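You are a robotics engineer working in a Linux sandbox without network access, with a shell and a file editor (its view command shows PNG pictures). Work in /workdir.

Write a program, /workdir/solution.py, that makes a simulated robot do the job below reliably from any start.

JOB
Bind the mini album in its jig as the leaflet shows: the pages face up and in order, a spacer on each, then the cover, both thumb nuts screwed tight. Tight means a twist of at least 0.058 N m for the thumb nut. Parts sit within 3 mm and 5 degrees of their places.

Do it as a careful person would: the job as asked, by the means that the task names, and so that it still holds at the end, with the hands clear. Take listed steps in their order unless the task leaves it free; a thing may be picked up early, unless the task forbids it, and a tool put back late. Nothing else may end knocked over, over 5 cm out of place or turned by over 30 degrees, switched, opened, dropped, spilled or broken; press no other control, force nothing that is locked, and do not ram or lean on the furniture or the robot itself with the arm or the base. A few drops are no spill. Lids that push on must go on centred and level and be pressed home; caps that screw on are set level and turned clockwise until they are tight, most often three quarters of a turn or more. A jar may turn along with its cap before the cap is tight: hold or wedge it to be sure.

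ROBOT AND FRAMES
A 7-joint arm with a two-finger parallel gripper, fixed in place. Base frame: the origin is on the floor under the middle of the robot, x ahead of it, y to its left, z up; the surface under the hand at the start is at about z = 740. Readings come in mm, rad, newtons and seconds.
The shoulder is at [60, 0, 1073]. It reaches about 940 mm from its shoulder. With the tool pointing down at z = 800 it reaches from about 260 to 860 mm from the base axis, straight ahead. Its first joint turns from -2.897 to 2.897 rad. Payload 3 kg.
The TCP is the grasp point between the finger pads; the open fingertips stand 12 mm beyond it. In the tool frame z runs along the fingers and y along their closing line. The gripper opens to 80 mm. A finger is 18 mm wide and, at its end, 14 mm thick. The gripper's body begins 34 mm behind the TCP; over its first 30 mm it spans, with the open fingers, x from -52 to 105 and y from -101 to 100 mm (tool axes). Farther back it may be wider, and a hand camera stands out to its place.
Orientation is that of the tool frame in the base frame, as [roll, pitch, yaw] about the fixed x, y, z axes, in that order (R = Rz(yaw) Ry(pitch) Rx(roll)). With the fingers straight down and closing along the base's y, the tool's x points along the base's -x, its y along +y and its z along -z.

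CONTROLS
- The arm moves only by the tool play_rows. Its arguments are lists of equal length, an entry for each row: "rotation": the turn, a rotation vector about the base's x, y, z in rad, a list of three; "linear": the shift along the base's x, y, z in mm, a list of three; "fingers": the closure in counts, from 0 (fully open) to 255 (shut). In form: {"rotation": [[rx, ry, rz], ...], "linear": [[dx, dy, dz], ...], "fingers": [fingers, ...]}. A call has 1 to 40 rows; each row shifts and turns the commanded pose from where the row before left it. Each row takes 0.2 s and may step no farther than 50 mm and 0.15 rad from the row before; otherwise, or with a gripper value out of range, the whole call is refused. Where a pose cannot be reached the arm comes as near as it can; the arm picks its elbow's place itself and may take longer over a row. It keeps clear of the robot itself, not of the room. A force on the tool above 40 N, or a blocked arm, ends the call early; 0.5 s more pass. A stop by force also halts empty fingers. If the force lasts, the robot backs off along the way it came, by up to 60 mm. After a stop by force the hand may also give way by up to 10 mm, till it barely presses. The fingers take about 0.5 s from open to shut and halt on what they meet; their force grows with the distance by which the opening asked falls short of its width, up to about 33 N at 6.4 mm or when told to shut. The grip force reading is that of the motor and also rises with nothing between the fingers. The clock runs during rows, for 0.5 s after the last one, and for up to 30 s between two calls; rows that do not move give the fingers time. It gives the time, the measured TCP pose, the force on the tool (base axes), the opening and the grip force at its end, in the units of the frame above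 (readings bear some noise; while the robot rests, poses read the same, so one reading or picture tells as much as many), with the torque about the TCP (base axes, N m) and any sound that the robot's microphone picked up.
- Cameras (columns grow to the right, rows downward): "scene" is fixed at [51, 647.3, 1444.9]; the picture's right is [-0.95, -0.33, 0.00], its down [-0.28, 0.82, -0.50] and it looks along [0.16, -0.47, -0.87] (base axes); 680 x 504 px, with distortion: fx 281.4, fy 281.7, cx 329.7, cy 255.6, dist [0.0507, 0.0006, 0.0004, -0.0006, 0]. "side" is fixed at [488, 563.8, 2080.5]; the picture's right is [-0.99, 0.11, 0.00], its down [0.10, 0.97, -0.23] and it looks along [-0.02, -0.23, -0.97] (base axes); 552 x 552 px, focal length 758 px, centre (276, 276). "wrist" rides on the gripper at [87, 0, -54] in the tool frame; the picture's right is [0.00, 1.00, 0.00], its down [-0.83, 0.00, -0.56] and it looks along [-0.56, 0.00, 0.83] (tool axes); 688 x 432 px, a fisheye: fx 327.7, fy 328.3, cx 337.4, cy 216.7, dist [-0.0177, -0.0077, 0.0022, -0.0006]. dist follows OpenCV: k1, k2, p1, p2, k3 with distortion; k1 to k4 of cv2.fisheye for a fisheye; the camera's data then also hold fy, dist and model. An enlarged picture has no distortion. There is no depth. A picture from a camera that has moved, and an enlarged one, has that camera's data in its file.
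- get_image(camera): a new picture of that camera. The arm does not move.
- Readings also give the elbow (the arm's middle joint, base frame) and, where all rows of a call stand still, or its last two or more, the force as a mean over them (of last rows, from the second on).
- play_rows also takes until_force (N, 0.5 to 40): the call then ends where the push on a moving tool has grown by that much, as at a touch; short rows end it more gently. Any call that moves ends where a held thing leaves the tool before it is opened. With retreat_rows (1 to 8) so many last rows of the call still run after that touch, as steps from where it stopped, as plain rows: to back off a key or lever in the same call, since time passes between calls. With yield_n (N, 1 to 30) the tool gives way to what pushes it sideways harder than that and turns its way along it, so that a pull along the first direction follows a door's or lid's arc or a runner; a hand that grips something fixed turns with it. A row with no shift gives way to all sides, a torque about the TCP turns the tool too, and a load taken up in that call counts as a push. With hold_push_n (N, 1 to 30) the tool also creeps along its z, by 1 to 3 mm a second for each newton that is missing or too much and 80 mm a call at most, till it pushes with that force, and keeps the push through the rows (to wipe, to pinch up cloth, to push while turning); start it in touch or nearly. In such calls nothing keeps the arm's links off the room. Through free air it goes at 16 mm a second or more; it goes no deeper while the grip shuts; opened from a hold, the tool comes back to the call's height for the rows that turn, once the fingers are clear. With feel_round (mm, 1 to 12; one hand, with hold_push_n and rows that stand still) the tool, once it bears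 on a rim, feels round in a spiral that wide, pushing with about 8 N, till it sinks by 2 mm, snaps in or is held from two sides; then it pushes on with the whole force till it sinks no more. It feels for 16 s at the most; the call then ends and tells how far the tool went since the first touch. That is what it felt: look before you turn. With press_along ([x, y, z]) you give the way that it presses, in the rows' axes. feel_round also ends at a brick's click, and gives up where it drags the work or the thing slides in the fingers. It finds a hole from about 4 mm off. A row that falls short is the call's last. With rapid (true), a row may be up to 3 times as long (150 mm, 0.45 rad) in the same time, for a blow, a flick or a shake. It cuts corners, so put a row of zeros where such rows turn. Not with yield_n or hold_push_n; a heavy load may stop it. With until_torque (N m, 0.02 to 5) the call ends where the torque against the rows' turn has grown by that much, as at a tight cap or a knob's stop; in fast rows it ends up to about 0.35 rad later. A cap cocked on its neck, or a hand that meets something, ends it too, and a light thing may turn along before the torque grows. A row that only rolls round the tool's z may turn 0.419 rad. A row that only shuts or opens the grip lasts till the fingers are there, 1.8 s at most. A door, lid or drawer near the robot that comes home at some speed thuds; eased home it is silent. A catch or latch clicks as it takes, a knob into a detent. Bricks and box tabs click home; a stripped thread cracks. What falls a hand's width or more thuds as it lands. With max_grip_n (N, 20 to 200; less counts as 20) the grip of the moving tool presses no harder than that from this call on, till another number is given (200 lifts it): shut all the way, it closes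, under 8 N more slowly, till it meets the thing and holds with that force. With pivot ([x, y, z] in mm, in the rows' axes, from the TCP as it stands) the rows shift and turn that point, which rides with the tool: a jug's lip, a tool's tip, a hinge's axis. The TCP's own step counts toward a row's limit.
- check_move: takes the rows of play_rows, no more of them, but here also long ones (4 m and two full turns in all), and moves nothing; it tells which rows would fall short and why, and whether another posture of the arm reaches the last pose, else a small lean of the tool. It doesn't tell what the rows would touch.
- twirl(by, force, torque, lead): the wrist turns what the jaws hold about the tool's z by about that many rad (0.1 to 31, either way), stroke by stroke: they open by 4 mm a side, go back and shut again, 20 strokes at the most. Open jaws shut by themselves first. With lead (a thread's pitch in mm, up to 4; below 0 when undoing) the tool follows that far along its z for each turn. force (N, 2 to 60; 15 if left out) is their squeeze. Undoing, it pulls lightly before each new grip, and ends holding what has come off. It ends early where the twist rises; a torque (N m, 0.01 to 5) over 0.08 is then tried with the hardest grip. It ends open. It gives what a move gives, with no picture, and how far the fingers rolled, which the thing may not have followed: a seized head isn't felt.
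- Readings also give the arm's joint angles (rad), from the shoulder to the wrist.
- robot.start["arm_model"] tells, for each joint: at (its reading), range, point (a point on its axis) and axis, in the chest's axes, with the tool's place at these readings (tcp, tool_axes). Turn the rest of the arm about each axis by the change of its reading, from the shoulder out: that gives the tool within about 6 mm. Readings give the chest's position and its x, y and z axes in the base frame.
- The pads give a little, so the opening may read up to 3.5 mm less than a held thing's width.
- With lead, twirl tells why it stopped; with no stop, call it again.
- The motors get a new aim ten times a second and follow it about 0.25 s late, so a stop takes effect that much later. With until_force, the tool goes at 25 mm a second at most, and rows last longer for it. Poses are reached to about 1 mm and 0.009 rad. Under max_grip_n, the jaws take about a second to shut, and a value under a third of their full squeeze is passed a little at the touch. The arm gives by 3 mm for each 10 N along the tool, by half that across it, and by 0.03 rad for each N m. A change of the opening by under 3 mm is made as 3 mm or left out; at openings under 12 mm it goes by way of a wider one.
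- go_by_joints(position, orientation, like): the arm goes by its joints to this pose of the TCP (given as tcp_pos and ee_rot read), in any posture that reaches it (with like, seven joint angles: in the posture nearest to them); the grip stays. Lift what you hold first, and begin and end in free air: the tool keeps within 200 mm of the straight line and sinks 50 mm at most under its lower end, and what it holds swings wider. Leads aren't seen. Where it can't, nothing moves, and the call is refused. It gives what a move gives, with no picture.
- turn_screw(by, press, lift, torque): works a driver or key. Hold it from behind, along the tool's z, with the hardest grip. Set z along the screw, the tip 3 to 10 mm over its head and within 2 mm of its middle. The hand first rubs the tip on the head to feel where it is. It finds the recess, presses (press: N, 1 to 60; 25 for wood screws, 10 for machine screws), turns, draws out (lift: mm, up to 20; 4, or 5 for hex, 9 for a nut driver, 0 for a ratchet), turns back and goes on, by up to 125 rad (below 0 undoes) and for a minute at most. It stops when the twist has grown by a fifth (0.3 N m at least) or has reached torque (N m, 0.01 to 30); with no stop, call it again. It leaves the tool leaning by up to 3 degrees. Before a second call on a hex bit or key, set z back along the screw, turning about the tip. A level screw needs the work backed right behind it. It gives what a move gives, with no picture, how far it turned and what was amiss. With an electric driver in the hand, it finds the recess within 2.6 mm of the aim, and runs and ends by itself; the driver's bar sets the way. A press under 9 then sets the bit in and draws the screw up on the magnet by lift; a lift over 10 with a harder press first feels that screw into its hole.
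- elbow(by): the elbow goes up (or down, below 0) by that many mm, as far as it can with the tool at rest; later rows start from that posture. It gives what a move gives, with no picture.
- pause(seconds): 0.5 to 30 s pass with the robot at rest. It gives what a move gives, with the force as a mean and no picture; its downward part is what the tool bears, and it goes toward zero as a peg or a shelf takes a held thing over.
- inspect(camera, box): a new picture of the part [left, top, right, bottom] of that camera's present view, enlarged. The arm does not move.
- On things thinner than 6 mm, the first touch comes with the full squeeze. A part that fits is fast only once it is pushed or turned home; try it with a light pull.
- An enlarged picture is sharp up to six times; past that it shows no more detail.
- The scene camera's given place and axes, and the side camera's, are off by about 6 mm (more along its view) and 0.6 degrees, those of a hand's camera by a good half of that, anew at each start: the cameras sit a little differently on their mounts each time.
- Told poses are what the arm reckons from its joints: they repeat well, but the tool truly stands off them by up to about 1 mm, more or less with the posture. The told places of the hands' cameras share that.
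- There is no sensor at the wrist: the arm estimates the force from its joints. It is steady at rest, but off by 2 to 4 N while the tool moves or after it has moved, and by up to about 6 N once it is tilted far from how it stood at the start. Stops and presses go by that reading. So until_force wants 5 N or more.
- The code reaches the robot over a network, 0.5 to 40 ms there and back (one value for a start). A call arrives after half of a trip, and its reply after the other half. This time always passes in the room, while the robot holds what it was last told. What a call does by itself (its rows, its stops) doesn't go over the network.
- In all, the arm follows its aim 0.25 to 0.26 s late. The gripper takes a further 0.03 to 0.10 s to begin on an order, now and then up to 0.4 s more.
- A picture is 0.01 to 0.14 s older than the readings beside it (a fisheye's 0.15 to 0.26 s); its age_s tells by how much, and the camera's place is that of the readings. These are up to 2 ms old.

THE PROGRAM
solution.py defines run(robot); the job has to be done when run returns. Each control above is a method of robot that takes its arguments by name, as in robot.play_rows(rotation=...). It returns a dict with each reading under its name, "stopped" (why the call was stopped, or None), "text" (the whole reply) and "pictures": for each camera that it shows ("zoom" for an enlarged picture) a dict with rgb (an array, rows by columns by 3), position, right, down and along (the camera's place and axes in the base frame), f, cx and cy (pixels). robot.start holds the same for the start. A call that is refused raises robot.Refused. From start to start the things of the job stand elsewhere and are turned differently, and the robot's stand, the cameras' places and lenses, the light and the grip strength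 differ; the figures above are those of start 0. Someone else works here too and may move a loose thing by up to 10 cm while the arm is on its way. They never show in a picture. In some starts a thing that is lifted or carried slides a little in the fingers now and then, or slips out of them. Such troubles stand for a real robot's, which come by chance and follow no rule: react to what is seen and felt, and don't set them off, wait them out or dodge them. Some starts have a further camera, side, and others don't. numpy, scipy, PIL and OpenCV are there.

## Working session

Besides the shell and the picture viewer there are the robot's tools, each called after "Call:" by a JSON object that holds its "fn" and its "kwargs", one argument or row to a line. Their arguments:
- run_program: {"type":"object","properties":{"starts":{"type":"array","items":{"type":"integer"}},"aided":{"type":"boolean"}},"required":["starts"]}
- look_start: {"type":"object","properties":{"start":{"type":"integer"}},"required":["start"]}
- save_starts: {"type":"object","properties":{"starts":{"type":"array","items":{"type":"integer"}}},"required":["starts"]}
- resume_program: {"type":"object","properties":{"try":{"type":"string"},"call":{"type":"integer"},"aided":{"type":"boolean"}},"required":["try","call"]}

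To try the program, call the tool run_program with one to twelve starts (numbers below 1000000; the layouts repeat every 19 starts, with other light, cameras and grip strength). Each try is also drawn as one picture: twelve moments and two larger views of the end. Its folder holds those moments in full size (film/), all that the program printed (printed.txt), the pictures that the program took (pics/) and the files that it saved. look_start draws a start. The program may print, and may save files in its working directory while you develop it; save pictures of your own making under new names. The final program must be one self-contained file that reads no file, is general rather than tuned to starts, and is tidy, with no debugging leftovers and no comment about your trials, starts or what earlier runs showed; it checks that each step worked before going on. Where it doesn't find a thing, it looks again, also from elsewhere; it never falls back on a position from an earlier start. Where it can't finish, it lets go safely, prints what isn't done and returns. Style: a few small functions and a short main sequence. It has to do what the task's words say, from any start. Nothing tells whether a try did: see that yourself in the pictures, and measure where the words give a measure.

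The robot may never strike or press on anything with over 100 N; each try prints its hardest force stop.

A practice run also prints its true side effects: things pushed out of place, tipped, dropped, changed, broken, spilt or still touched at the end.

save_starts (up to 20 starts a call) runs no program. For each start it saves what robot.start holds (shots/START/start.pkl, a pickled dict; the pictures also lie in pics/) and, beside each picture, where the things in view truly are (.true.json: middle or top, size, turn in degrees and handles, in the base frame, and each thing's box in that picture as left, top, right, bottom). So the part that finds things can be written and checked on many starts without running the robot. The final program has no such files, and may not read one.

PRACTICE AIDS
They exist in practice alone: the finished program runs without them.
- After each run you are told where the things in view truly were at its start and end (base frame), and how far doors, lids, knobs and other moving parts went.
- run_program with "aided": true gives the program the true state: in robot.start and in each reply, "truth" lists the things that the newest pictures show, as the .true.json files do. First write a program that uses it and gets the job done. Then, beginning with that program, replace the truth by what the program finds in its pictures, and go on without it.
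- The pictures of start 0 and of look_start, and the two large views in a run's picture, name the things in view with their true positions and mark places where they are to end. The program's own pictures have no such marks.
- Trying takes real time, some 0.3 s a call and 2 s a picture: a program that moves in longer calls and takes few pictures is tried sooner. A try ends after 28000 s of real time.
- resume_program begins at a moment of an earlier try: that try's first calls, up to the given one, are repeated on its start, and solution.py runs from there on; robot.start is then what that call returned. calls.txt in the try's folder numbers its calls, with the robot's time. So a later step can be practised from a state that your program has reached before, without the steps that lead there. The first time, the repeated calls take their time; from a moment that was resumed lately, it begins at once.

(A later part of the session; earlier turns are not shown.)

Call:
{"fn": "run_program", "kwargs": {
  "starts": [148,143,144,133,134,135,136,137,139,140,141,142]
}}

```text
start 148: the program ran to its end; ended at 985 s after 364 calls; force stops 0; side effects: none; picture: runs/035_start148/film.png
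truly, at the start (base frame, mm): heart page middle [383.0, -209.0, 755.0], turned -139.0 degrees; spacer strip middle [174.0, -274.0, 754.0], turned -127.0 degrees; star page middle [10.0, -488.0, 755.0], turned -141.0 degrees; spacer strip middle [202.0, -295.0, 754.0], turned -127.0 degrees; leaf page middle [326.0, -140.0, 755.0], turned -142.0 degrees; spacer strip middle [229.0, -315.0, 754.0], turned -127.0 degrees; butterfly page middle [131.0, -621.0, 755.0], turned -135.0 degrees; spacer strip middle [256.0, -336.0, 754.0], turned -127.0 degrees; flower page middle [440.0, -279.0, 755.0], turned -143.0 degrees; spacer strip middle [283.0, -357.0, 754.0], turned -127.0 degrees; album cover middle [71.0, -554.0, 753.0], turned -137.0 degrees; thumb nut middle [307.0, -540.0, 746.0], turned -48.0 degrees; thumb nut middle [106.0, -351.0, 746.0], turned 149.0 degrees; album back middle [293.0, -453.0, 778.0], turned -135.0 degrees; page rest middle [71.0, -554.0, 746.0], turned -138.0 degrees; spacer rest middle [229.0, -315.0, 746.0], turned -127.0 degrees
truly, at the end (base frame, mm): heart page middle [293.0, -454.0, 762.0], turned -135.0 degrees; spacer strip middle [308.0, -468.0, 763.0], turned -135.0 degrees; star page middle [293.0, -454.0, 768.0], turned -135.0 degrees; spacer strip middle [308.0, -468.0, 769.0], turned -135.0 degrees; leaf page middle [293.0, -454.0, 774.0], turned -135.0 degrees; spacer strip middle [308.0, -468.0, 775.0], turned -135.0 degrees; butterfly page middle [293.0, -454.0, 780.0], turned -135.0 degrees; spacer strip middle [308.0, -468.0, 781.0], turned -135.0 degrees; flower page middle [293.0, -454.0, 785.0], turned -135.0 degrees; spacer strip middle [308.0, -468.0, 786.0], turned -135.0 degrees; album cover middle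 [293.0, -454.0, 790.0], turned -135.0 degrees; thumb nut middle [276.0, -500.0, 797.0], turned 158.0 degrees; thumb nut middle [340.0, -437.0, 797.0], turned 22.0 degrees; album back middle [293.0, -453.0, 778.0], turned -135.0 degrees; spacer rest middle [229.0, -315.0, 746.0], turned -127.0 degrees; page rest middle [383.0, -209.0, 746.0], turned -141.0 degrees

start 143: the program ran to its end; ended at 1019 s after 382 calls; force stops 0; side effects: none; picture: runs/035_start143/film.png
truly, at the start (base frame, mm): heart page middle [444.0, 59.0, 755.0], turned -93.0 degrees; spacer strip middle [298.0, -128.0, 754.0], turned -93.0 degrees; star page middle [368.0, -379.0, 755.0], turned -91.0 degrees; spacer strip middle [332.0, -130.0, 754.0], turned -93.0 degrees; leaf page middle [354.0, 67.0, 755.0], turned -96.0 degrees; spacer strip middle [366.0, -132.0, 754.0], turned -93.0 degrees; butterfly page middle [548.0, -371.0, 755.0], turned -85.0 degrees; spacer strip middle [400.0, -134.0, 754.0], turned -93.0 degrees; flower page middle [533.0, 51.0, 755.0], turned -97.0 degrees; spacer strip middle [434.0, -136.0, 754.0], turned -93.0 degrees; album cover middle [458.0, -375.0, 753.0], turned -87.0 degrees; thumb nut middle [680.0, 110.0, 746.0], turned -61.0 degrees; thumb nut middle [620.0, -68.0, 746.0], turned 85.0 degrees; page rest middle [458.0, -375.0, 746.0], turned -88.0 degrees; spacer rest middle [366.0, -132.0, 746.0], turned -93.0 degrees; album back middle [528.0, -163.0, 778.0], turned -90.0 degrees
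truly, at the end (base frame, mm): heart page middle [528.0, -163.0, 762.0], turned -90.0 degrees; spacer strip middle [549.0, -163.0, 763.0], turned -90.0 degrees; star page middle [528.0, -163.0, 768.0], turned -90.0 degrees; spacer strip middle [549.0, -163.0, 769.0], turned -90.0 degrees; leaf page middle [528.0, -163.0, 774.0], turned -90.0 degrees; spacer strip middle [549.0, -163.0, 775.0], turned -90.0 degrees; butterfly page middle [528.0, -163.0, 780.0], turned -90.0 degrees; spacer strip middle [549.0, -163.0, 781.0], turned -90.0 degrees; flower page middle [528.0, -163.0, 785.0], turned -90.0 degrees; spacer strip middle [549.0, -163.0, 786.0], turned -90.0 degrees; album cover middle [528.0, -163.0, 790.0], turned -90.0 degrees; thumb nut middle [549.0, -208.0, 797.0], turned -119.0 degrees; thumb nut middle [549.0, -118.0, 797.0], turned -72.0 degrees; album back middle [528.0, -163.0, 778.0], turned -90.0 degrees; spacer rest middle [366.0, -132.0, 746.0], turned -93.0 degrees; page rest middle [458.0, -375.0, 746.0], turned -88.0 degrees

start 144: the program ran to its end; ended at 981 s after 364 calls; force stops 0; side effects: none; picture: runs/035_start144/film.png
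truly, at the start (base frame, mm): heart page middle [408.0, 21.0, 755.0], turned -81.0 degrees; spacer strip middle [313.0, -175.0, 754.0], turned -82.0 degrees; star page middle [320.0, -450.0, 755.0], turned -87.0 degrees; spacer strip middle [347.0, -170.0, 754.0], turned -82.0 degrees; leaf page middle [319.0, 10.0, 755.0], turned -84.0 degrees; spacer strip middle [380.0, -166.0, 754.0], turned -82.0 degrees; butterfly page middle [499.0, -430.0, 755.0], turned -81.0 degrees; spacer strip middle [414.0, -161.0, 754.0], turned -82.0 degrees; flower page middle [497.0, 31.0, 755.0], turned -85.0 degrees; spacer strip middle [448.0, -157.0, 754.0], turned -82.0 degrees; album cover middle [410.0, -440.0, 753.0], turned -83.0 degrees; thumb nut middle [617.0, -266.0, 746.0], turned 136.0 degrees; thumb nut middle [461.0, -276.0, 746.0], turned -70.0 degrees; page rest middle [408.0, 21.0, 746.0], turned -83.0 degrees; spacer rest middle [380.0, -166.0, 746.0], turned -82.0 degrees; album back middle [528.0, -213.0, 778.0], turned -90.0 degrees
truly, at the end (base frame, mm): heart page middle [528.0, -213.0, 762.0], turned -90.0 degrees; spacer strip middle [549.0, -213.0, 763.0], turned -90.0 degrees; star page middle [528.0, -213.0, 768.0], turned -90.0 degrees; spacer strip middle [549.0, -213.0, 769.0], turned -90.0 degrees; leaf page middle [528.0, -213.0, 774.0], turned -90.0 degrees; spacer strip middle [549.0, -213.0, 775.0], turned -90.0 degrees; butterfly page middle [528.0, -213.0, 780.0], turned -90.0 degrees; spacer strip middle [549.0, -213.0, 781.0], turned -90.0 degrees; flower page middle [528.0, -213.0, 785.0], turned -90.0 degrees; spacer strip middle [549.0, -213.0, 786.0], turned -90.0 degrees; album cover middle [528.0, -213.0, 790.0], turned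 -90.0 degrees; thumb nut middle [549.0, -258.0, 797.0], turned -9.0 degrees; thumb nut middle [549.0, -168.0, 797.0], turned 128.0 degrees; album back middle [528.0, -213.0, 778.0], turned -90.0 degrees; spacer rest middle [380.0, -166.0, 746.0], turned -82.0 degrees; page rest middle [408.0, 21.0, 746.0], turned -83.0 degrees

start 133: the program ran to its end; ended at 933 s after 351 calls; force stops 0; side effects: none; picture: runs/035_start133/film.png
truly, at the start (base frame, mm): heart page middle [331.0, 414.0, 755.0], turned -29.0 degrees; spacer strip middle [408.0, 176.0, 754.0], turned -37.0 degrees; star page middle [570.0, 105.0, 755.0], turned -64.0 degrees; spacer strip middle [428.0, 204.0, 754.0], turned -37.0 degrees; leaf page middle [285.0, 337.0, 755.0], turned -32.0 degrees; spacer strip middle [449.0, 231.0, 754.0], turned -37.0 degrees; butterfly page middle [726.0, 193.0, 755.0], turned -58.0 degrees; spacer strip middle [469.0, 258.0, 754.0], turned -37.0 degrees; flower page middle [377.0, 491.0, 755.0], turned -33.0 degrees; spacer strip middle [489.0, 285.0, 754.0], turned -37.0 degrees; album cover middle [648.0, 149.0, 753.0], turned -60.0 degrees; thumb nut middle [436.0, 554.0, 746.0], turned 18.0 degrees; thumb nut middle [597.0, 430.0, 746.0], turned 108.0 degrees; spacer rest middle [449.0, 231.0, 746.0], turned -37.0 degrees; album back middle [559.0, 329.0, 778.0], turned -45.0 degrees; page rest middle [331.0, 414.0, 746.0], turned -31.0 degrees
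truly, at the end (base frame, mm): heart page middle [560.0, 328.0, 762.0], turned -45.0 degrees; spacer strip middle [574.0, 343.0, 763.0], turned -45.0 degrees; star page middle [560.0, 328.0, 768.0], turned -45.0 degrees; spacer strip middle [574.0, 343.0, 769.0], turned -45.0 degrees; leaf page middle [560.0, 328.0, 774.0], turned -45.0 degrees; spacer strip middle [574.0, 343.0, 775.0], turned -45.0 degrees; butterfly page middle [559.0, 328.0, 780.0], turned -45.0 degrees; spacer strip middle [574.0, 343.0, 781.0], turned -45.0 degrees; flower page middle [559.0, 328.0, 785.0], turned -45.0 degrees; spacer strip middle [574.0, 343.0, 786.0], turned -45.0 degrees; album cover middle [560.0, 328.0, 790.0], turned -45.0 degrees; thumb nut middle [606.0, 312.0, 797.0], turned -164.0 degrees; thumb nut middle [542.0, 375.0, 797.0], turned -44.0 degrees; album back middle [559.0, 328.0, 778.0], turned -45.0 degrees; spacer rest middle [449.0, 231.0, 746.0], turned -37.0 degrees; page rest middle [648.0, 149.0, 746.0], turned -61.0 degrees

start 134: the program ran to its end; ended at 1071 s after 418 calls; force stops 0; side effects: none; picture: runs/035_start134/film.png
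truly, at the start (base frame, mm): heart page middle [358.0, 368.0, 755.0], turned -47.0 degrees; spacer strip middle [434.0, 168.0, 754.0], turned -43.0 degrees; star page middle [607.0, 46.0, 755.0], turned -50.0 degrees; spacer strip middle [457.0, 193.0, 754.0], turned -43.0 degrees; leaf page middle [290.0, 309.0, 755.0], turned -50.0 degrees; spacer strip middle [480.0, 218.0, 754.0], turned -43.0 degrees; butterfly page middle [739.0, 168.0, 755.0], turned -44.0 degrees; spacer strip middle [504.0, 243.0, 754.0], turned -43.0 degrees; flower page middle [425.0, 428.0, 755.0], turned -51.0 degrees; spacer strip middle [527.0, 268.0, 754.0], turned -43.0 degrees; album cover middle [673.0, 107.0, 753.0], turned -46.0 degrees; thumb nut middle [482.0, 518.0, 746.0], turned -86.0 degrees; thumb nut middle [589.0, 406.0, 746.0], turned -87.0 degrees; spacer rest middle [480.0, 218.0, 746.0], turned -43.0 degrees; album back middle [595.0, 293.0, 778.0], turned -45.0 degrees; page rest middle [358.0, 368.0, 746.0], turned -49.0 degrees
truly, at the end (base frame, mm): heart page middle [595.0, 293.0, 762.0], turned -45.0 degrees; spacer strip middle [610.0, 308.0, 763.0], turned -45.0 degrees; star page middle [595.0, 293.0, 768.0], turned -45.0 degrees; spacer strip middle [610.0, 308.0, 775.0], turned -45.0 degrees; leaf page middle [595.0, 293.0, 774.0], turned -45.0 degrees; spacer strip middle [610.0, 308.0, 769.0], turned -45.0 degrees; butterfly page middle [595.0, 293.0, 780.0], turned -45.0 degrees; spacer strip middle [610.0, 308.0, 781.0], turned -45.0 degrees; flower page middle [595.0, 293.0, 785.0], turned -45.0 degrees; spacer strip middle [609.0, 308.0, 786.0], turned -45.0 degrees; album cover middle [595.0, 293.0, 790.0], turned -45.0 degrees; thumb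 nut middle [642.0, 276.0, 797.0], turned 106.0 degrees; thumb nut middle [578.0, 340.0, 797.0], turned -68.0 degrees; album back middle [595.0, 293.0, 778.0], turned -45.0 degrees; spacer rest middle [479.0, 216.0, 746.0], turned -43.0 degrees; page rest middle [673.0, 107.0, 746.0], turned -47.0 degrees

start 135: the program ran to its end; ended at 1004 s after 359 calls; force stops 0; side effects: none; picture: runs/035_start135/film.png
truly, at the start (base frame, mm): heart page middle [262.0, 381.0, 755.0], turned -42.0 degrees; spacer strip middle [362.0, 169.0, 754.0], turned -41.0 degrees; star page middle [532.0, 13.0, 755.0], turned -54.0 degrees; spacer strip middle [384.0, 194.0, 754.0], turned -41.0 degrees; leaf page middle [199.0, 316.0, 755.0], turned -45.0 degrees; spacer strip middle [407.0, 220.0, 754.0], turned -41.0 degrees; butterfly page middle [672.0, 125.0, 755.0], turned -48.0 degrees; spacer strip middle [429.0, 245.0, 754.0], turned -41.0 degrees; flower page middle [324.0, 445.0, 755.0], turned -46.0 degrees; spacer strip middle [451.0, 271.0, 754.0], turned -41.0 degrees; album cover middle [602.0, 69.0, 753.0], turned -50.0 degrees; thumb nut middle [648.0, 286.0, 746.0], turned 63.0 degrees; thumb nut middle [497.0, 160.0, 746.0], turned 32.0 degrees; spacer rest middle [407.0, 220.0, 746.0], turned -41.0 degrees; album back middle [524.0, 293.0, 778.0], turned -45.0 degrees; page rest middle [602.0, 69.0, 746.0], turned -51.0 degrees
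truly, at the end (base frame, mm): heart page middle [524.0, 294.0, 762.0], turned -45.0 degrees; spacer strip middle [539.0, 308.0, 763.0], turned -45.0 degrees; star page middle [524.0, 294.0, 768.0], turned -45.0 degrees; spacer strip middle [539.0, 308.0, 769.0], turned -45.0 degrees; leaf page middle [524.0, 293.0, 774.0], turned -45.0 degrees; spacer strip middle [539.0, 308.0, 775.0], turned -45.0 degrees; butterfly page middle [524.0, 294.0, 780.0], turned -45.0 degrees; spacer strip middle [539.0, 308.0, 781.0], turned -46.0 degrees; flower page middle [524.0, 293.0, 785.0], turned -45.0 degrees; spacer strip middle [539.0, 308.0, 786.0], turned -46.0 degrees; album cover middle [524.0, 293.0, 790.0], turned -46.0 degrees; thumb nut middle [507.0, 340.0, 797.0], turned -93.0 degrees; thumb nut middle [570.0, 276.0, 797.0], turned -126.0 degrees; album back middle [524.0, 293.0, 778.0], turned -45.0 degrees; spacer rest middle [407.0, 220.0, 746.0], turned -41.0 degrees; page rest middle [602.0, 69.0, 746.0], turned -51.0 degrees

start 136: the program ran to its end; ended at 974 s after 359 calls; force stops 0; side effects: none; picture: runs/035_start136/film.png
truly, at the start (base frame, mm): heart page middle [-13.0, 483.0, 755.0], turned 13.0 degrees; spacer strip middle [180.0, 317.0, 754.0], turned -17.0 degrees; star page middle [411.0, 399.0, 755.0], turned -12.0 degrees; spacer strip middle [190.0, 350.0, 754.0], turned -17.0 degrees; leaf page middle [4.0, 395.0, 755.0], turned 10.0 degrees; spacer strip middle [200.0, 382.0, 754.0], turned -17.0 degrees; butterfly page middle [439.0, 577.0, 755.0], turned -6.0 degrees; spacer strip middle [210.0, 415.0, 754.0], turned -17.0 degrees; flower page middle [-30.0, 572.0, 755.0], turned 9.0 degrees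; spacer strip middle [219.0, 448.0, 754.0], turned -17.0 degrees; album cover middle [425.0, 488.0, 753.0], turned -8.0 degrees; thumb nut middle [106.0, 447.0, 746.0], turned 7.0 degrees; thumb nut middle [230.0, 586.0, 746.0], turned -69.0 degrees; page rest middle [425.0, 488.0, 746.0], turned -9.0 degrees; spacer rest middle [200.0, 382.0, 746.0], turned -17.0 degrees; album back middle [213.0, 528.0, 778.0], turned 0.0 degrees
truly, at the end (base frame, mm): heart page middle [213.0, 528.0, 762.0], turned 0.0 degrees; spacer strip middle [213.0, 549.0, 763.0], turned 0.0 degrees; star page middle [214.0, 528.0, 768.0], turned 0.0 degrees; spacer strip middle [213.0, 549.0, 769.0], turned 0.0 degrees; leaf page middle [214.0, 528.0, 774.0], turned 0.0 degrees; spacer strip middle [214.0, 549.0, 781.0], turned 0.0 degrees; butterfly page middle [214.0, 528.0, 780.0], turned 0.0 degrees; spacer strip middle [214.0, 549.0, 775.0], turned 0.0 degrees; flower page middle [214.0, 528.0, 785.0], turned 0.0 degrees; spacer strip middle [214.0, 549.0, 786.0], turned 0.0 degrees; album cover middle [214.0, 528.0, 790.0], turned 0.0 degrees; thumb nut middle [258.0, 549.0, 797.0], turned -147.0 degrees; thumb nut middle [168.0, 549.0, 797.0], turned 142.0 degrees; album back middle [214.0, 528.0, 778.0], turned 0.0 degrees; spacer rest middle [200.0, 382.0, 746.0], turned -17.0 degrees; page rest middle [425.0, 488.0, 746.0], turned -9.0 degrees

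start 137: the program ran to its end; ended at 940 s after 349 calls; force stops 0; side effects: none; picture: runs/035_start137/film.png
truly, at the start (base frame, mm): heart page middle [333.0, 427.0, 755.0], turned -39.0 degrees; spacer strip middle [375.0, 146.0, 754.0], turned -26.0 degrees; star page middle [584.0, 44.0, 755.0], turned -57.0 degrees; spacer strip middle [390.0, 177.0, 754.0], turned -26.0 degrees; leaf page middle [275.0, 359.0, 755.0], turned -42.0 degrees; spacer strip middle [405.0, 207.0, 754.0], turned -26.0 degrees; butterfly page middle [729.0, 151.0, 755.0], turned -51.0 degrees; spacer strip middle [420.0, 238.0, 754.0], turned -26.0 degrees; flower page middle [392.0, 495.0, 755.0], turned -43.0 degrees; spacer strip middle [435.0, 268.0, 754.0], turned -26.0 degrees; album cover middle [656.0, 98.0, 753.0], turned -53.0 degrees; thumb nut middle [656.0, 275.0, 746.0], turned -68.0 degrees; thumb nut middle [500.0, 120.0, 746.0], turned 55.0 degrees; spacer rest middle [405.0, 207.0, 746.0], turned -26.0 degrees; album back middle [524.0, 293.0, 778.0], turned -45.0 degrees; page rest middle [333.0, 427.0, 746.0], turned -41.0 degrees
truly, at the end (base frame, mm): heart page middle [524.0, 293.0, 762.0], turned -45.0 degrees; spacer strip middle [539.0, 308.0, 763.0], turned -45.0 degrees; star page middle [524.0, 293.0, 768.0], turned -45.0 degrees; spacer strip middle [539.0, 307.0, 781.0], turned -45.0 degrees; leaf page middle [524.0, 293.0, 774.0], turned -45.0 degrees; spacer strip middle [539.0, 307.0, 769.0], turned -45.0 degrees; butterfly page middle [524.0, 293.0, 780.0], turned -45.0 degrees; spacer strip middle [539.0, 308.0, 775.0], turned -45.0 degrees; flower page middle [524.0, 293.0, 785.0], turned -45.0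 degrees; spacer strip middle [539.0, 307.0, 786.0], turned -45.0 degrees; album cover middle [524.0, 293.0, 790.0], turned -45.0 degrees; thumb nut middle [571.0, 276.0, 797.0], turned 137.0 degrees; thumb nut middle [507.0, 340.0, 797.0], turned -66.0 degrees; album back middle [524.0, 293.0, 778.0], turned -45.0 degrees; spacer rest middle [405.0, 207.0, 746.0], turned -26.0 degrees; page rest middle [656.0, 98.0, 746.0], turned -54.0 degrees

start 139: the program ran to its end; ended at 1123 s after 436 calls; force stops 0; side effects: none; picture: runs/035_start139/film.png
truly, at the start (base frame, mm): heart page middle [397.0, -218.0, 755.0], turned -128.0 degrees; spacer strip middle [136.0, -322.0, 754.0], turned -145.0 degrees; star page middle [16.0, -493.0, 755.0], turned -143.0 degrees; spacer strip middle [155.0, -350.0, 754.0], turned -145.0 degrees; leaf page middle [329.0, -160.0, 755.0], turned -131.0 degrees; spacer strip middle [175.0, -378.0, 754.0], turned -145.0 degrees; butterfly page middle [131.0, -632.0, 755.0], turned -137.0 degrees; spacer strip middle [194.0, -406.0, 754.0], turned -145.0 degrees; flower page middle [466.0, -276.0, 755.0], turned -132.0 degrees; spacer strip middle [214.0, -433.0, 754.0], turned -145.0 degrees; album cover middle [73.0, -562.0, 753.0], turned -139.0 degrees; thumb nut middle [296.0, -292.0, 746.0], turned -112.0 degrees; thumb nut middle [218.0, -669.0, 746.0], turned -121.0 degrees; page rest middle [397.0, -218.0, 746.0], turned -130.0 degrees
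truly, at the end (base frame, mm): heart page middle [294.0, -453.0, 762.0], turned -135.0 degrees; spacer strip middle [308.0, -468.0, 763.0], turned -135.0 degrees; star page middle [293.0, -453.0, 768.0], turned -135.0 degrees; spacer strip middle [308.0, -468.0, 769.0], turned -135.0 degrees; leaf page middle [293.0, -453.0, 774.0], turned -135.0 degrees; spacer strip middle [308.0, -468.0, 775.0], turned -135.0 degrees; butterfly page middle [293.0, -453.0, 780.0], turned -135.0 degrees; spacer strip middle [308.0, -468.0, 781.0], turned -135.0 degrees; flower page middle [293.0, -453.0, 785.0], turned -135.0 degrees; spacer strip middle [308.0, -468.0, 786.0], turned -135.0 degrees; album cover middle [293.0, -453.0, 790.0], turned -135.0 degrees; thumb nut middle [340.0, -436.0, 797.0], turned 108.0 degrees; thumb nut middle [276.0, -500.0, 797.0], turned 46.0 degrees; album back middle [293.0, -453.0, 778.0], turned -135.0 degrees; spacer rest middle [175.0, -378.0, 746.0], turned -145.0 degrees; page rest middle [73.0, -562.0, 746.0], turned -140.0 degrees

start 140: the program ran to its end; ended at 973 s after 372 calls; force stops 0; side effects: none; picture: runs/035_start140/film.png
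truly, at the start (base frame, mm): heart page middle [223.0, 452.0, 755.0], turned -40.0 degrees; spacer strip middle [306.0, 208.0, 754.0], turned -28.0 degrees; star page middle [464.0, 85.0, 755.0], turned -48.0 degrees; spacer strip middle [322.0, 238.0, 754.0], turned -28.0 degrees; leaf page middle [164.0, 385.0, 755.0], turned -43.0 degrees; spacer strip middle [338.0, 268.0, 754.0], turned -28.0 degrees; butterfly page middle [592.0, 211.0, 755.0], turned -42.0 degrees; spacer strip middle [354.0, 298.0, 754.0], turned -28.0 degrees; flower page middle [283.0, 519.0, 755.0], turned -44.0 degrees; spacer strip middle [370.0, 328.0, 754.0], turned -28.0 degrees; album cover middle [528.0, 148.0, 753.0], turned -44.0 degrees; thumb nut middle [500.0, 436.0, 746.0], turned 55.0 degrees; thumb nut middle [642.0, 118.0, 746.0], turned 124.0 degrees; page rest middle [223.0, 452.0, 746.0], turned -42.0 degrees
truly, at the end (base frame, mm): heart page middle [453.0, 364.0, 762.0], turned -45.0 degrees; spacer strip middle [468.0, 378.0, 781.0], turned -45.0 degrees; star page middle [453.0, 364.0, 768.0], turned -45.0 degrees; spacer strip middle [468.0, 378.0, 775.0], turned -45.0 degrees; leaf page middle [453.0, 364.0, 774.0], turned -45.0 degrees; spacer strip middle [468.0, 379.0, 769.0], turned -45.0 degrees; butterfly page middle [453.0, 364.0, 780.0], turned -45.0 degrees; spacer strip middle [467.0, 379.0, 763.0], turned -45.0 degrees; flower page middle [453.0, 363.0, 785.0], turned -45.0 degrees; spacer strip middle [468.0, 379.0, 786.0], turned -45.0 degrees; album cover middle [453.0, 364.0, 790.0], turned -45.0 degrees; thumb nut middle [436.0, 410.0, 797.0], turned -119.0 degrees; thumb nut middle [500.0, 347.0, 797.0], turned 50.0 degrees; album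 back middle [453.0, 364.0, 778.0], turned -45.0 degrees; spacer rest middle [338.0, 268.0, 746.0], turned -28.0 degrees; page rest middle [528.0, 148.0, 746.0], turned -45.0 degrees

start 141: the program ran to its end; ended at 984 s after 366 calls; force stops 0; side effects: none; picture: runs/035_start141/film.png
truly, at the start (base frame, mm): heart page middle [441.0, 444.0, 755.0], turned -35.0 degrees; spacer strip middle [502.0, 153.0, 754.0], turned -23.0 degrees; star page middle [636.0, 36.0, 755.0], turned -56.0 degrees; spacer strip middle [515.0, 185.0, 754.0], turned -23.0 degrees; leaf page middle [388.0, 372.0, 755.0], turned -38.0 degrees; spacer strip middle [528.0, 216.0, 754.0], turned -23.0 degrees; butterfly page middle [779.0, 146.0, 755.0], turned -50.0 degrees; spacer strip middle [542.0, 247.0, 754.0], turned -23.0 degrees; flower page middle [495.0, 516.0, 755.0], turned -39.0 degrees; spacer strip middle [555.0, 279.0, 754.0], turned -23.0 degrees; album cover middle [708.0, 91.0, 753.0], turned -52.0 degrees; thumb nut middle [739.0, 359.0, 746.0], turned -83.0 degrees; thumb nut middle [824.0, 221.0, 746.0], turned -60.0 degrees
truly, at the end (base frame, mm): heart page middle [630.0, 329.0, 762.0], turned -45.0 degrees; spacer strip middle [645.0, 343.0, 781.0], turned -45.0 degrees; star page middle [630.0, 329.0, 768.0], turned -45.0 degrees; spacer strip middle [645.0, 343.0, 775.0], turned -45.0 degrees; leaf page middle [630.0, 329.0, 774.0], turned -45.0 degrees; spacer strip middle [645.0, 343.0, 769.0], turned -45.0 degrees; butterfly page middle [630.0, 329.0, 780.0], turned -45.0 degrees; spacer strip middle [645.0, 343.0, 763.0], turned -45.0 degrees; flower page middle [630.0, 329.0, 785.0], turned -45.0 degrees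; spacer strip middle [645.0, 343.0, 786.0], turned -45.0 degrees; album cover middle [630.0, 329.0, 790.0], turned -45.0 degrees; thumb nut middle [613.0, 375.0, 797.0], turned 138.0 degrees; thumb nut middle [677.0, 312.0, 797.0], turned -170.0 degrees; album back middle [630.0, 329.0, 778.0], turned -45.0 degrees; spacer rest middle [528.0, 216.0, 746.0], turned -23.0 degrees; page rest middle [708.0, 91.0, 746.0], turned -53.0 degrees

start 142: the program ran to its end; ended at 972 s after 359 calls; force stops 0; side effects: none; picture: runs/035_start142/film.png
truly, at the start (base frame, mm): heart page middle [355.0, -269.0, 755.0], turned -121.0 degrees; spacer strip middle [127.0, -330.0, 754.0], turned -145.0 degrees; star page middle [-30.0, -481.0, 755.0], turned -141.0 degrees; spacer strip middle [146.0, -358.0, 754.0], turned -145.0 degrees; leaf page middle [279.0, -220.0, 755.0], turned -124.0 degrees; spacer strip middle [166.0, -386.0, 754.0], turned -145.0 degrees; butterfly page middle [92.0, -614.0, 755.0], turned -135.0 degrees; spacer strip middle [185.0, -414.0, 754.0], turned -145.0 degrees; flower page middle [430.0, -317.0, 755.0], turned -125.0 degrees; spacer strip middle [204.0, -442.0, 754.0], turned -145.0 degrees; album cover middle [31.0, -548.0, 753.0], turned -137.0 degrees; thumb nut middle [277.0, -560.0, 746.0], turned -158.0 degrees; thumb nut middle [229.0, -668.0, 746.0], turned 22.0 degrees; page rest middle [31.0, -548.0, 746.0], turned -138.0 degrees; spacer rest middle [166.0, -386.0, 746.0], turned -145.0 degrees; album back middle [258.0, -489.0, 778.0], turned -135.0 degrees
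truly, at the end (base frame, mm): heart page middle [258.0, -488.0, 762.0], turned -135.0 degrees; spacer strip middle [272.0, -503.0, 763.0], turned -135.0 degrees; star page middle [258.0, -488.0, 768.0], turned -135.0 degrees; spacer strip middle [272.0, -503.0, 769.0], turned -135.0 degrees; leaf page middle [258.0, -488.0, 774.0], turned -135.0 degrees; spacer strip middle [272.0, -503.0, 775.0], turned -135.0 degrees; butterfly page middle [258.0, -488.0, 780.0], turned -135.0 degrees; spacer strip middle [272.0, -503.0, 781.0], turned -135.0 degrees; flower page middle [258.0, -488.0, 785.0], turned -135.0 degrees; spacer strip middle [272.0, -503.0, 786.0], turned -135.0 degrees; album cover middle [258.0, -488.0, 790.0], turned -135.0 degrees; thumb nut middle [304.0, -472.0, 797.0], turned 51.0 degrees; thumb nut middle [241.0, -535.0, 797.0], turned -131.0 degrees; album back middle [258.0, -489.0, 778.0], turned -135.0 degrees; spacer rest middle [166.0, -386.0, 746.0], turned -145.0 degrees; page rest middle [355.0, -269.0, 746.0], turned -123.0 degrees
```

```bash
cd /workdir; python summ.py 035 150 | grep -v " FAR 0" | cut -c1-190 | head -90; cat runs/035_*/printed.txt
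```

```text
== runs/035_start133 levels 45 | looks 97 | 97] DONE 933.1
   [73] hold 1.18 [-18.87 -81.08  -3.66] ypr [ 8.01 -0.08  0.02] lean 0.0 28.0 -1.0 [ 6.  10.7 29.  26.8 79.8]
== runs/035_start134 levels 44 | looks 108 | 8] DONE 1070.7
   [17] STOP stopped in row 9: the held thing left the tool; the commanded pose is now the measured one [608.3, 308.3, 818.1] [-0.7, 0.4, 2.4] 0.0 90.3
   [18] PLACED spacer strip [-0.01  0.26 22.17] ypr [-0.04  0.13 -0.  ] [0.01, 0.01, 0.01, 0.01, 0.03, 0.02, 0.02, 0.01] 97.1
   [20] GRASP FAILED 0.0
   [22] STOP stopped in row 22: the force on the tool changed by as much as was asked; the commanded po [601.1, 301.0, 778.7] [-1.2, -0.3, 2.1] 20.0 134.
   [22] GRASP FAILED 6.0
   [23] STOP stopped in row 33: the force on the tool changed by as much as was asked; the commanded po [598.0, 296.1, 780.7] [-1.3, -0.8, 2.1] 0.0 163.7
   [46] STOP stopped in row 5: the held thing left the tool; the commanded pose is now the measured one [450.7, 298.8, 834.3] [-2.0, -0.3, -0.1] 0.0 313.
   [47] PLACED leaf page [-0.01  0.75 12.9 ] ypr [-0.03  0.05 -1.42] [0.0, 0.0, 0.02, 0.02, 0.02, 0.02] 320.2
   [83] hold 2.93 [-29.29 -65.56  -2.81] ypr [ 1.75 -0.04  0.07] lean 0.0 0.0 1.0 [-4.4 -2.2 24.2 26.8 80.8]
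   [83] STOP stopped in row 36: the force on the tool changed by as much as was asked; the commanded po [524.0, 264.4, 767.9] [-0.7, -0.6, 2.6] 0.0 539.9
   [84] hold 1.51 [-29.03 -89.59  -3.51] ypr [ 1.96 -0.06  0.07] lean 0.0 28.0 -1.0 [17.9 12.1 42.4 32.2 80.1]
== runs/035_start135 levels 44 | looks 96 | 6] DONE 1004.4
   [72] hold 2.5 [-35.35 -66.93  -2.6 ] ypr [ 3.62 -0.04  0.01] lean 0.0 0.0 1.0 [-3.1 -2.1 23.9 26.9 80.9]
   [72] STOP stopped in row 37: the force on the tool changed by as much as was asked; the commanded po [449.8, 267.2, 768.0] [-1.6, 1.3, 1.7] 0.0 426.1
== runs/035_start136 levels 44 | looks 97 | 97] DONE 974.1
   [72] hold 1.0 [  5.71 -80.89  -3.3 ] ypr [-16.6    0.07   0.04] lean 0.0 0.0 1.0 [ 7.8 -1.8 30.1 26.3 80.3]
   [72] STOP stopped in row 36: the force on the tool changed by as much as was asked; the commanded po [218.8, 442.7, 768.0] [-0.1, 0.1, 1.8] 0.0 435.7
   [87] hold 1.91 [16.91 56.99 -7.98] ypr [89.84 -0.06  0.05] lean 0.0 0.0 1.0 [ 1.9  6.8 27.9  4.4 64.7]
   [88] close thumb nut 0.37 [230.63 585.96 750.5 ] ypr [90. -0. -0.] twist -0.5 0.112
== runs/035_start137 levels 45 | looks 96 | 96] DONE 940.0
== runs/035_start139 levels 44 | looks 119 | 9] DONE 1122.7
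   [10] STOP stopped in row 8: the held thing left the tool; the commanded pose is now the measured one [301.8, -433.5, 834.8] [0.5, -0.1, 0.2] 33.9 53.1
   [11] PLACED heart page [ 0.55  0.47 15.64] ypr [ 0.09 -0.09  3.35] [0.04, 0.03, 0.02, 0.05, 0.03, 0.02, 0.02, 0.04, 0.02] 59.7
   [27] STOP stopped in row 7: the held thing left the tool; the commanded pose is now the measured one [248.5, -460.0, 834.7] [-0.7, 0.8, 0.0] 23.2 167.
   [28] PLACED star page [-1.05  0.05 -6.42] ypr [-0.07  0.35 -8.1 ] [0.05, 0.03, 0.0, 0.02, 0.02, 0.0, 0.0] 173.9
   [37] STOP stopped in row 5: the held thing left the tool; the commanded pose is now the measured one [155.3, -349.8, 811.3] [0.7, -0.8, -0.9] 0.0 237.
   [38] PLACED spacer strip [ 0.46 -0.57 -1.74] ypr [ 0.04 -0.19 -0.  ] [0.54, 0.21, 0.01, 0.0, 0.03, 0.03, 0.0] 244.9
   [91] hold 1.68 [ 42.4  -70.17  -2.09] ypr [-5.23  0.04  0.06] lean 0.0 0.0 1.0 [-0.2 -1.5 28.4 27.5 81.5]
   [91] STOP stopped in row 37: the force on the tool changed by as much as was asked; the commanded po [209.7, -430.1, 768.2] [-0.4, -0.3, 1.4] 0.6 553.
   [108] GRASP FAILED 0.0
== runs/035_start140 levels 44 | looks 98 | 98] DONE 972.7
   [72] hold 1.0 [-32.01 -84.27  -2.84] ypr [16.37 -0.01  0.07] lean 0.0 0.0 1.0 [10.8 -2.2 27.7 30.7 80.8]
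   [72] STOP stopped in row 36: the force on the tool changed by as much as was asked; the commanded po [369.2, 322.5, 768.1] [-0.6, 0.8, 0.8] 0.0 419.6
== runs/035_start141 levels 46 | looks 99 | 99] DONE 984.4
   [94] STOP stopped in row 9: the force on the tool changed by as much as was asked; the commanded pos [624.3, 322.8, 808.7] [2.4, -0.6, 0.7] 17.0 713.0
== runs/035_start142 levels 44 | looks 96 | 96] DONE 971.7
   [45] close spacer strip 0.66 [ 165.89 -386.26  756.44] ypr [-145.51    0.34    0.14] twist -2.04 1.009
   [72] hold 0.99 [  6.06 -70.58   0.96] ypr [-10.29  -0.04   0.05] lean 0.0 28.0 -1.0 [ 4.5  1.6 27.5 30.5 84.5]
   [73] close spacer strip 0.68 [ 203.74 -442.66  755.9 ] ypr [-145.39    0.12    0.08] twist 1.15 -1.913
   [87] close thumb nut 0.54 [ 276.7  -559.86  750.47] ypr [-45.  -0.  -0.] twist -0.36 -0.497
== runs/035_start143 levels 46 | looks 102 | 2] DONE 1019.0
   [78] FAR-refused 0.62 0.81 [-5.29  0.17  1.26] ypr [ 0.23 -1.73 -0.17]
   [94] GRASP FAILED 0.0
== runs/035_start144 levels 46 | looks 98 | 98] DONE 981.3
== runs/035_start148 levels 46 | looks 98 | 98] DONE 984.9
```

```bash
cd /workdir; grep -v "  seen" runs/035_start139/notes.txt | grep "^\[3[6-9]\]\|^\[4[0-1]\]\|^\[10[6-9]\]\|^\[11[01]\]" | cut -c1-200; echo; grep "^\[9[2-7]\]" runs/035_start143/notes.txt | cut -c1-200;  echo; grep "^\[1[6-9]\]\|^\[2[0-6]\]" runs/035_start134/notes.txt | grep -v "False" | cut -c1-200; grep -h UNTANGLE runs/035_*/notes.txt | wc -l
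```

```text
[36] hold -2.65 [  25.33 -172.15   -2.13] ypr [-9.78  0.05  0.06] lean 0.0 0.0 1.0 [ 87.5  35.5  95.7  78.9 114.5]
[37] close spacer strip 0.83 [ 154.99 -349.69  756.66] ypr [-144.84    0.52    0.2 ] twist -2.02 1.185
[37] at grip [ 0.2 -0.2  0.3] [0.3, -0.4, 1.0]
[37] STOP stopped in row 5: the held thing left the tool; the commanded pose is now the measured one [155.3, -349.8, 811.3] [0.7, -0.8, -0.9] 0.0 237.7
[38]   posts [-0.07  0.24  0.01] 1.0
[38] PLACED spacer strip [ 0.46 -0.57 -1.74] ypr [ 0.04 -0.19 -0.  ] [0.54, 0.21, 0.01, 0.0, 0.03, 0.03, 0.0] 244.9
[38]   spine 0.0
[39] hold -12.41 [  25.13 -171.91   -2.34] ypr [-9.86  0.05  0.06] lean 0.0 0.0 1.0 [ 87.2  35.3  95.6  78.5 114.3]
[40] close spacer strip 0.83 [ 154.79 -350.11  757.15] ypr [-144.9     0.49    0.04] twist -2.02 1.203
[40] at grip [ 0.1 -0.1  0.7] [-0.5, -0.8, 1.4]
[41]   level 44 err [[-0.16, 0.01, -0.95], [-0.16, -0.04, -0.43]] q 0.88 off [[-0.16, 0.01], [-0.16, -0.04]] F 0.6 held [ 0.1 -0.1  9.8] 14.8
[107] hold -3.48 [206.16  97.64  -7.98] ypr [165.08  -0.05  -0.05] lean 0.0 0.0 1.0 [66.3 52.7 24.9 23.7 31. ]
[108] close thumb nut 0.96 [ 217.   -668.9   750.31] ypr [30. -0. -0.] twist 1.09 -1.735
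[108] at grip [-0.1 -0.4  0.2] [0.3, 0.1, 0.8]
[108] GRASP FAILED 0.0
[109] hold -3.56 [-115.76 -112.38   -8.  ] ypr [75.08 -0.05  0.05] lean 0.0 0.0 1.0 [60.5 48.5 40.4 69.5 81.5]
[110] close thumb nut 0.9 [ 296.18 -292.59  750.3 ] ypr [-60.  -0.  -0.] twist -0.94 0.232
[110] at grip [-0.2 -0.  -0.2] [0.2, 0.2, 0.5]
[111] nut in hand [0.08 0.17 0.3 ] ypr [-0.03  0.    0.09] [ 1.35 -0.27  0.5 ] ypr [-0.03  0.    0.09] 0.56
[111] on tip [-0.2  0.1  0.4] [2.1, 0.9, 0.8] [0. 0.]
[111] twirl 0.11 None 19.897 [339.2, -436.3, 809.9] [-0.3, 0.1, -0.2] 27.2 1.923 
[111] twirl 0.11 the twist at the wrist rose to the torque asked for 17.558 [339.6, -436.4, 806.1] [-0.3, 0.7, -0.4] 28.0 0.269 
[111] twirl 0.11 the twist at the wrist rose to the torque asked for 0.035 [339.8, -436.7, 806.1] [0.0, -0.2, -0.4] 28.0 0.368 

[93]   seen 0.73 1.0 True [-274.57  152.13   -8.67] ypr [90.45  0.04  0.07]
[93] hold -3.54 [-274.57  152.13   -8.67] ypr [ 0.45  0.07 -0.04] lean 0.0 0.0 1.0 [87.1 63.9 54.5 95.2 54.6]
[94] close thumb nut 1.0 [681.06 108.45 750.52] ypr [-90.  -0.  -0.] twist -2.54 1.765
[94] at grip [ 0.1  0.1 -0.1] [-0.4, 1.9, 0.1]
[94] GRASP FAILED 0.0
[95]   seen 0.79 1.0 True [-214.1   209.78   -8.84] ypr [90.45  0.04  0.07]
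[95] hold -2.34 [-214.1   209.78   -8.84] ypr [ 0.45  0.07 -0.04] lean 0.25 0.0 0.9999999999999999 [21.8 16.8  8.6 42.8 19.6]
[96] close thumb nut 1.0 [739.75  47.84 750.62] ypr [-90.  -0.   0.] twist -2.46 1.873
[96] at grip [-0.2 -0.4 -0.5] [-0.2, 1.3, 0.3]
[97] FAR 0.56 0.69 [-0.49 -0.01  0.14] ypr [-0. -0. -0.]
[97] nut in hand [-1.92  0.15  0.81] ypr [-0.08 14.38 -0.05] [-1.66 -0.63  1.3 ] ypr [-0.08 14.38 -0.05] 0.69

[16]   seen 0.82 0.9 True [ -24.09 -202.68   -3.97] ypr [ 2.09 -0.05  0.07]
[16]   seen 0.82 0.92 True [-28.14 -66.03  -2.04] ypr [ 1.78 -0.04  0.08]
[16]   seen 0.81 0.88 True [ -26.36 -134.3    -4.78] ypr [ 1.97 -0.04  0.07]
[16]   seen 0.8 0.91 True [ -25.23 -168.7    -5.31] ypr [ 1.81 -0.04  0.07]
[16]   seen 0.8 0.92 True [ -27.42 -100.09   -4.3 ] ypr [ 1.79 -0.04  0.07]
[16] hold -3.05 [ -24.09 -202.68   -3.97] ypr [ 2.09 -0.05  0.07] lean 0.0 0.0 1.0 [128.2  52.2 136.2 127.2 124.7]
[17] close spacer strip 0.86 [433.11 168.3  755.7 ] ypr [-43.25   0.3    0.14] twist -1.97 1.147
[17] at grip [-0.1  0.   0. ] [-1.3, 0.1, 1.5]
[17] STOP stopped in row 9: the held thing left the tool; the commanded pose is now the measured one [608.3, 308.3, 818.1] [-0.7, 0.4, 2.4] 0.0 90.3
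[18]   posts [-0.04  0.47  0.01] 1.0
[18] PLACED spacer strip [-0.01  0.26 22.17] ypr [-0.04  0.13 -0.  ] [0.01, 0.01, 0.01, 0.01, 0.03, 0.02, 0.02, 0.01] 97.1
[18]   spine 0.0
[19]   seen 0.82 0.92 True [-28.71 -66.22  -3.56] ypr [ 1.89 -0.04  0.08]
[19]   seen 0.81 0.91 True [ -27.37 -100.49   -3.01] ypr [ 1.79 -0.04  0.07]
[19]   seen 0.8 0.9 True [ -25.49 -168.97   -4.1 ] ypr [ 1.68 -0.04  0.07]
[19]   seen 0.79 0.91 True [ -26.13 -134.51   -3.04] ypr [ 1.84 -0.04  0.07]
[19]   seen 0.79 0.96 True [0.41 8.71 6.56] ypr [ 0.46 -0.04  0.07]
[19] hold -8.25 [0.41 8.71 6.56] ypr [ 0.46 -0.04  0.07] lean 0.0 0.0 1.0 [-3.  16.7 18.1 21.  90. ]
[20] close spacer strip 0.83 [599.01 300.37 767.07] ypr [-44.72  -0.08  -0.74] twist -2.08 1.258
[20] at grip [0.7 0.2 2.4] [-0.9, -0.5, 6.2]
[20] GRASP FAILED 0.0
[21]   seen 0.83 0.96 True [-0.83 10.33  6.19] ypr [ 0.1  -0.03  0.07]
[21]   seen 0.82 0.88 True [-29.31 -65.69  -3.81] ypr [ 2.12 -0.04  0.07]
[21]   seen 0.8 0.9 True [ -27.83 -133.99   -4.74] ypr [ 1.84 -0.05  0.07]
[21]   seen 0.8 0.91 True [ -26.77 -168.41   -4.99] ypr [ 1.85 -0.05  0.07]
[21]   seen 0.79 0.91 True [-28.26 -99.94  -3.9 ] ypr [ 1.86 -0.04  0.08]
[21] hold -8.02 [-0.83 10.33  6.19] ypr [ 0.1  -0.03  0.07] lean 0.0 0.0 -1.0 [-3.3 16.1 17.7 20.7 89.7]
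[22] close spacer strip 0.78 [600.48 300.94 767.69] ypr [-44.98  -0.52  -1.2 ] twist 1.08 -1.663
[22] STOP stopped in row 22: the force on the tool changed by as much as was asked; the commanded po [601.1, 301.0, 778.7] [-1.2, -0.3, 2.1] 20.0 134.3
[22] at grip [ 0.5 -0.1  2.5] [-1.2, -0.3, 2.1]
[22] GRASP FAILED 6.0
[23]   seen 0.81 0.9 True [-29.03 -66.21  -4.07] ypr [ 2.02 -0.05  0.08]
[23]   seen 0.79 0.89 True [ -27.65 -100.46   -2.66] ypr [ 1.91 -0.05  0.08]
[23]   seen 0.79 0.9 True [ -26.75 -134.49   -2.07] ypr [ 1.91 -0.05  0.07]
[23]   seen 0.77 0.89 True [ -25.87 -168.39   -2.35] ypr [ 1.87 -0.05  0.07]
[23]   seen 0.77 0.83 True [1.54 8.72 6.52] ypr [ 0.24 -0.05  0.07]
[23] hold -7.05 [1.54 8.72 6.52] ypr [ 0.24 -0.05  0.07] lean 0.0 -14.0 1.0 [-3.   7.  18.1 21.  90. ]
[23] STOP stopped in row 33: the force on the tool changed by as much as was asked; the commanded po [598.0, 296.1, 780.7] [-1.3, -0.8, 2.1] 0.0 163.7
[23] touch [-0.2  0.2  4. ] [-1.3, -0.8, 2.1]
[23] slid -1 25 [1.6, 3.0, 4.3]
[24]   seen 0.84 0.97 True [  0.56 -11.34   9.09] ypr [-1.59 -0.04  0.07]
[24]   seen 0.84 0.84 True [-28.87 -66.04  -3.43] ypr [ 1.76 -0.04  0.07]
[24] hold -10.54 [  0.56 -11.34   9.09] ypr [-1.59 -0.04  0.07] lean 0.0 0.0 1.0 [-0.4 15.4 20.7 23.6 92.6]
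[25] close spacer strip 0.96 [585.03 285.23 768.97] ypr [-45.76   0.12  -0.16] twist -2.11 1.335
[25] at grip [-0.3  0.4  0.7] [-0.5, -0.9, 0.6]
[26]   level 44 err [[0.86, -0.04, -0.26], [0.86, -0.0, -0.18]] q 0.94 off [[0.86, -0.04], [0.86, -0.0]] F 2.3 held [-0.9  0.3  9.4] 15.2
9
```

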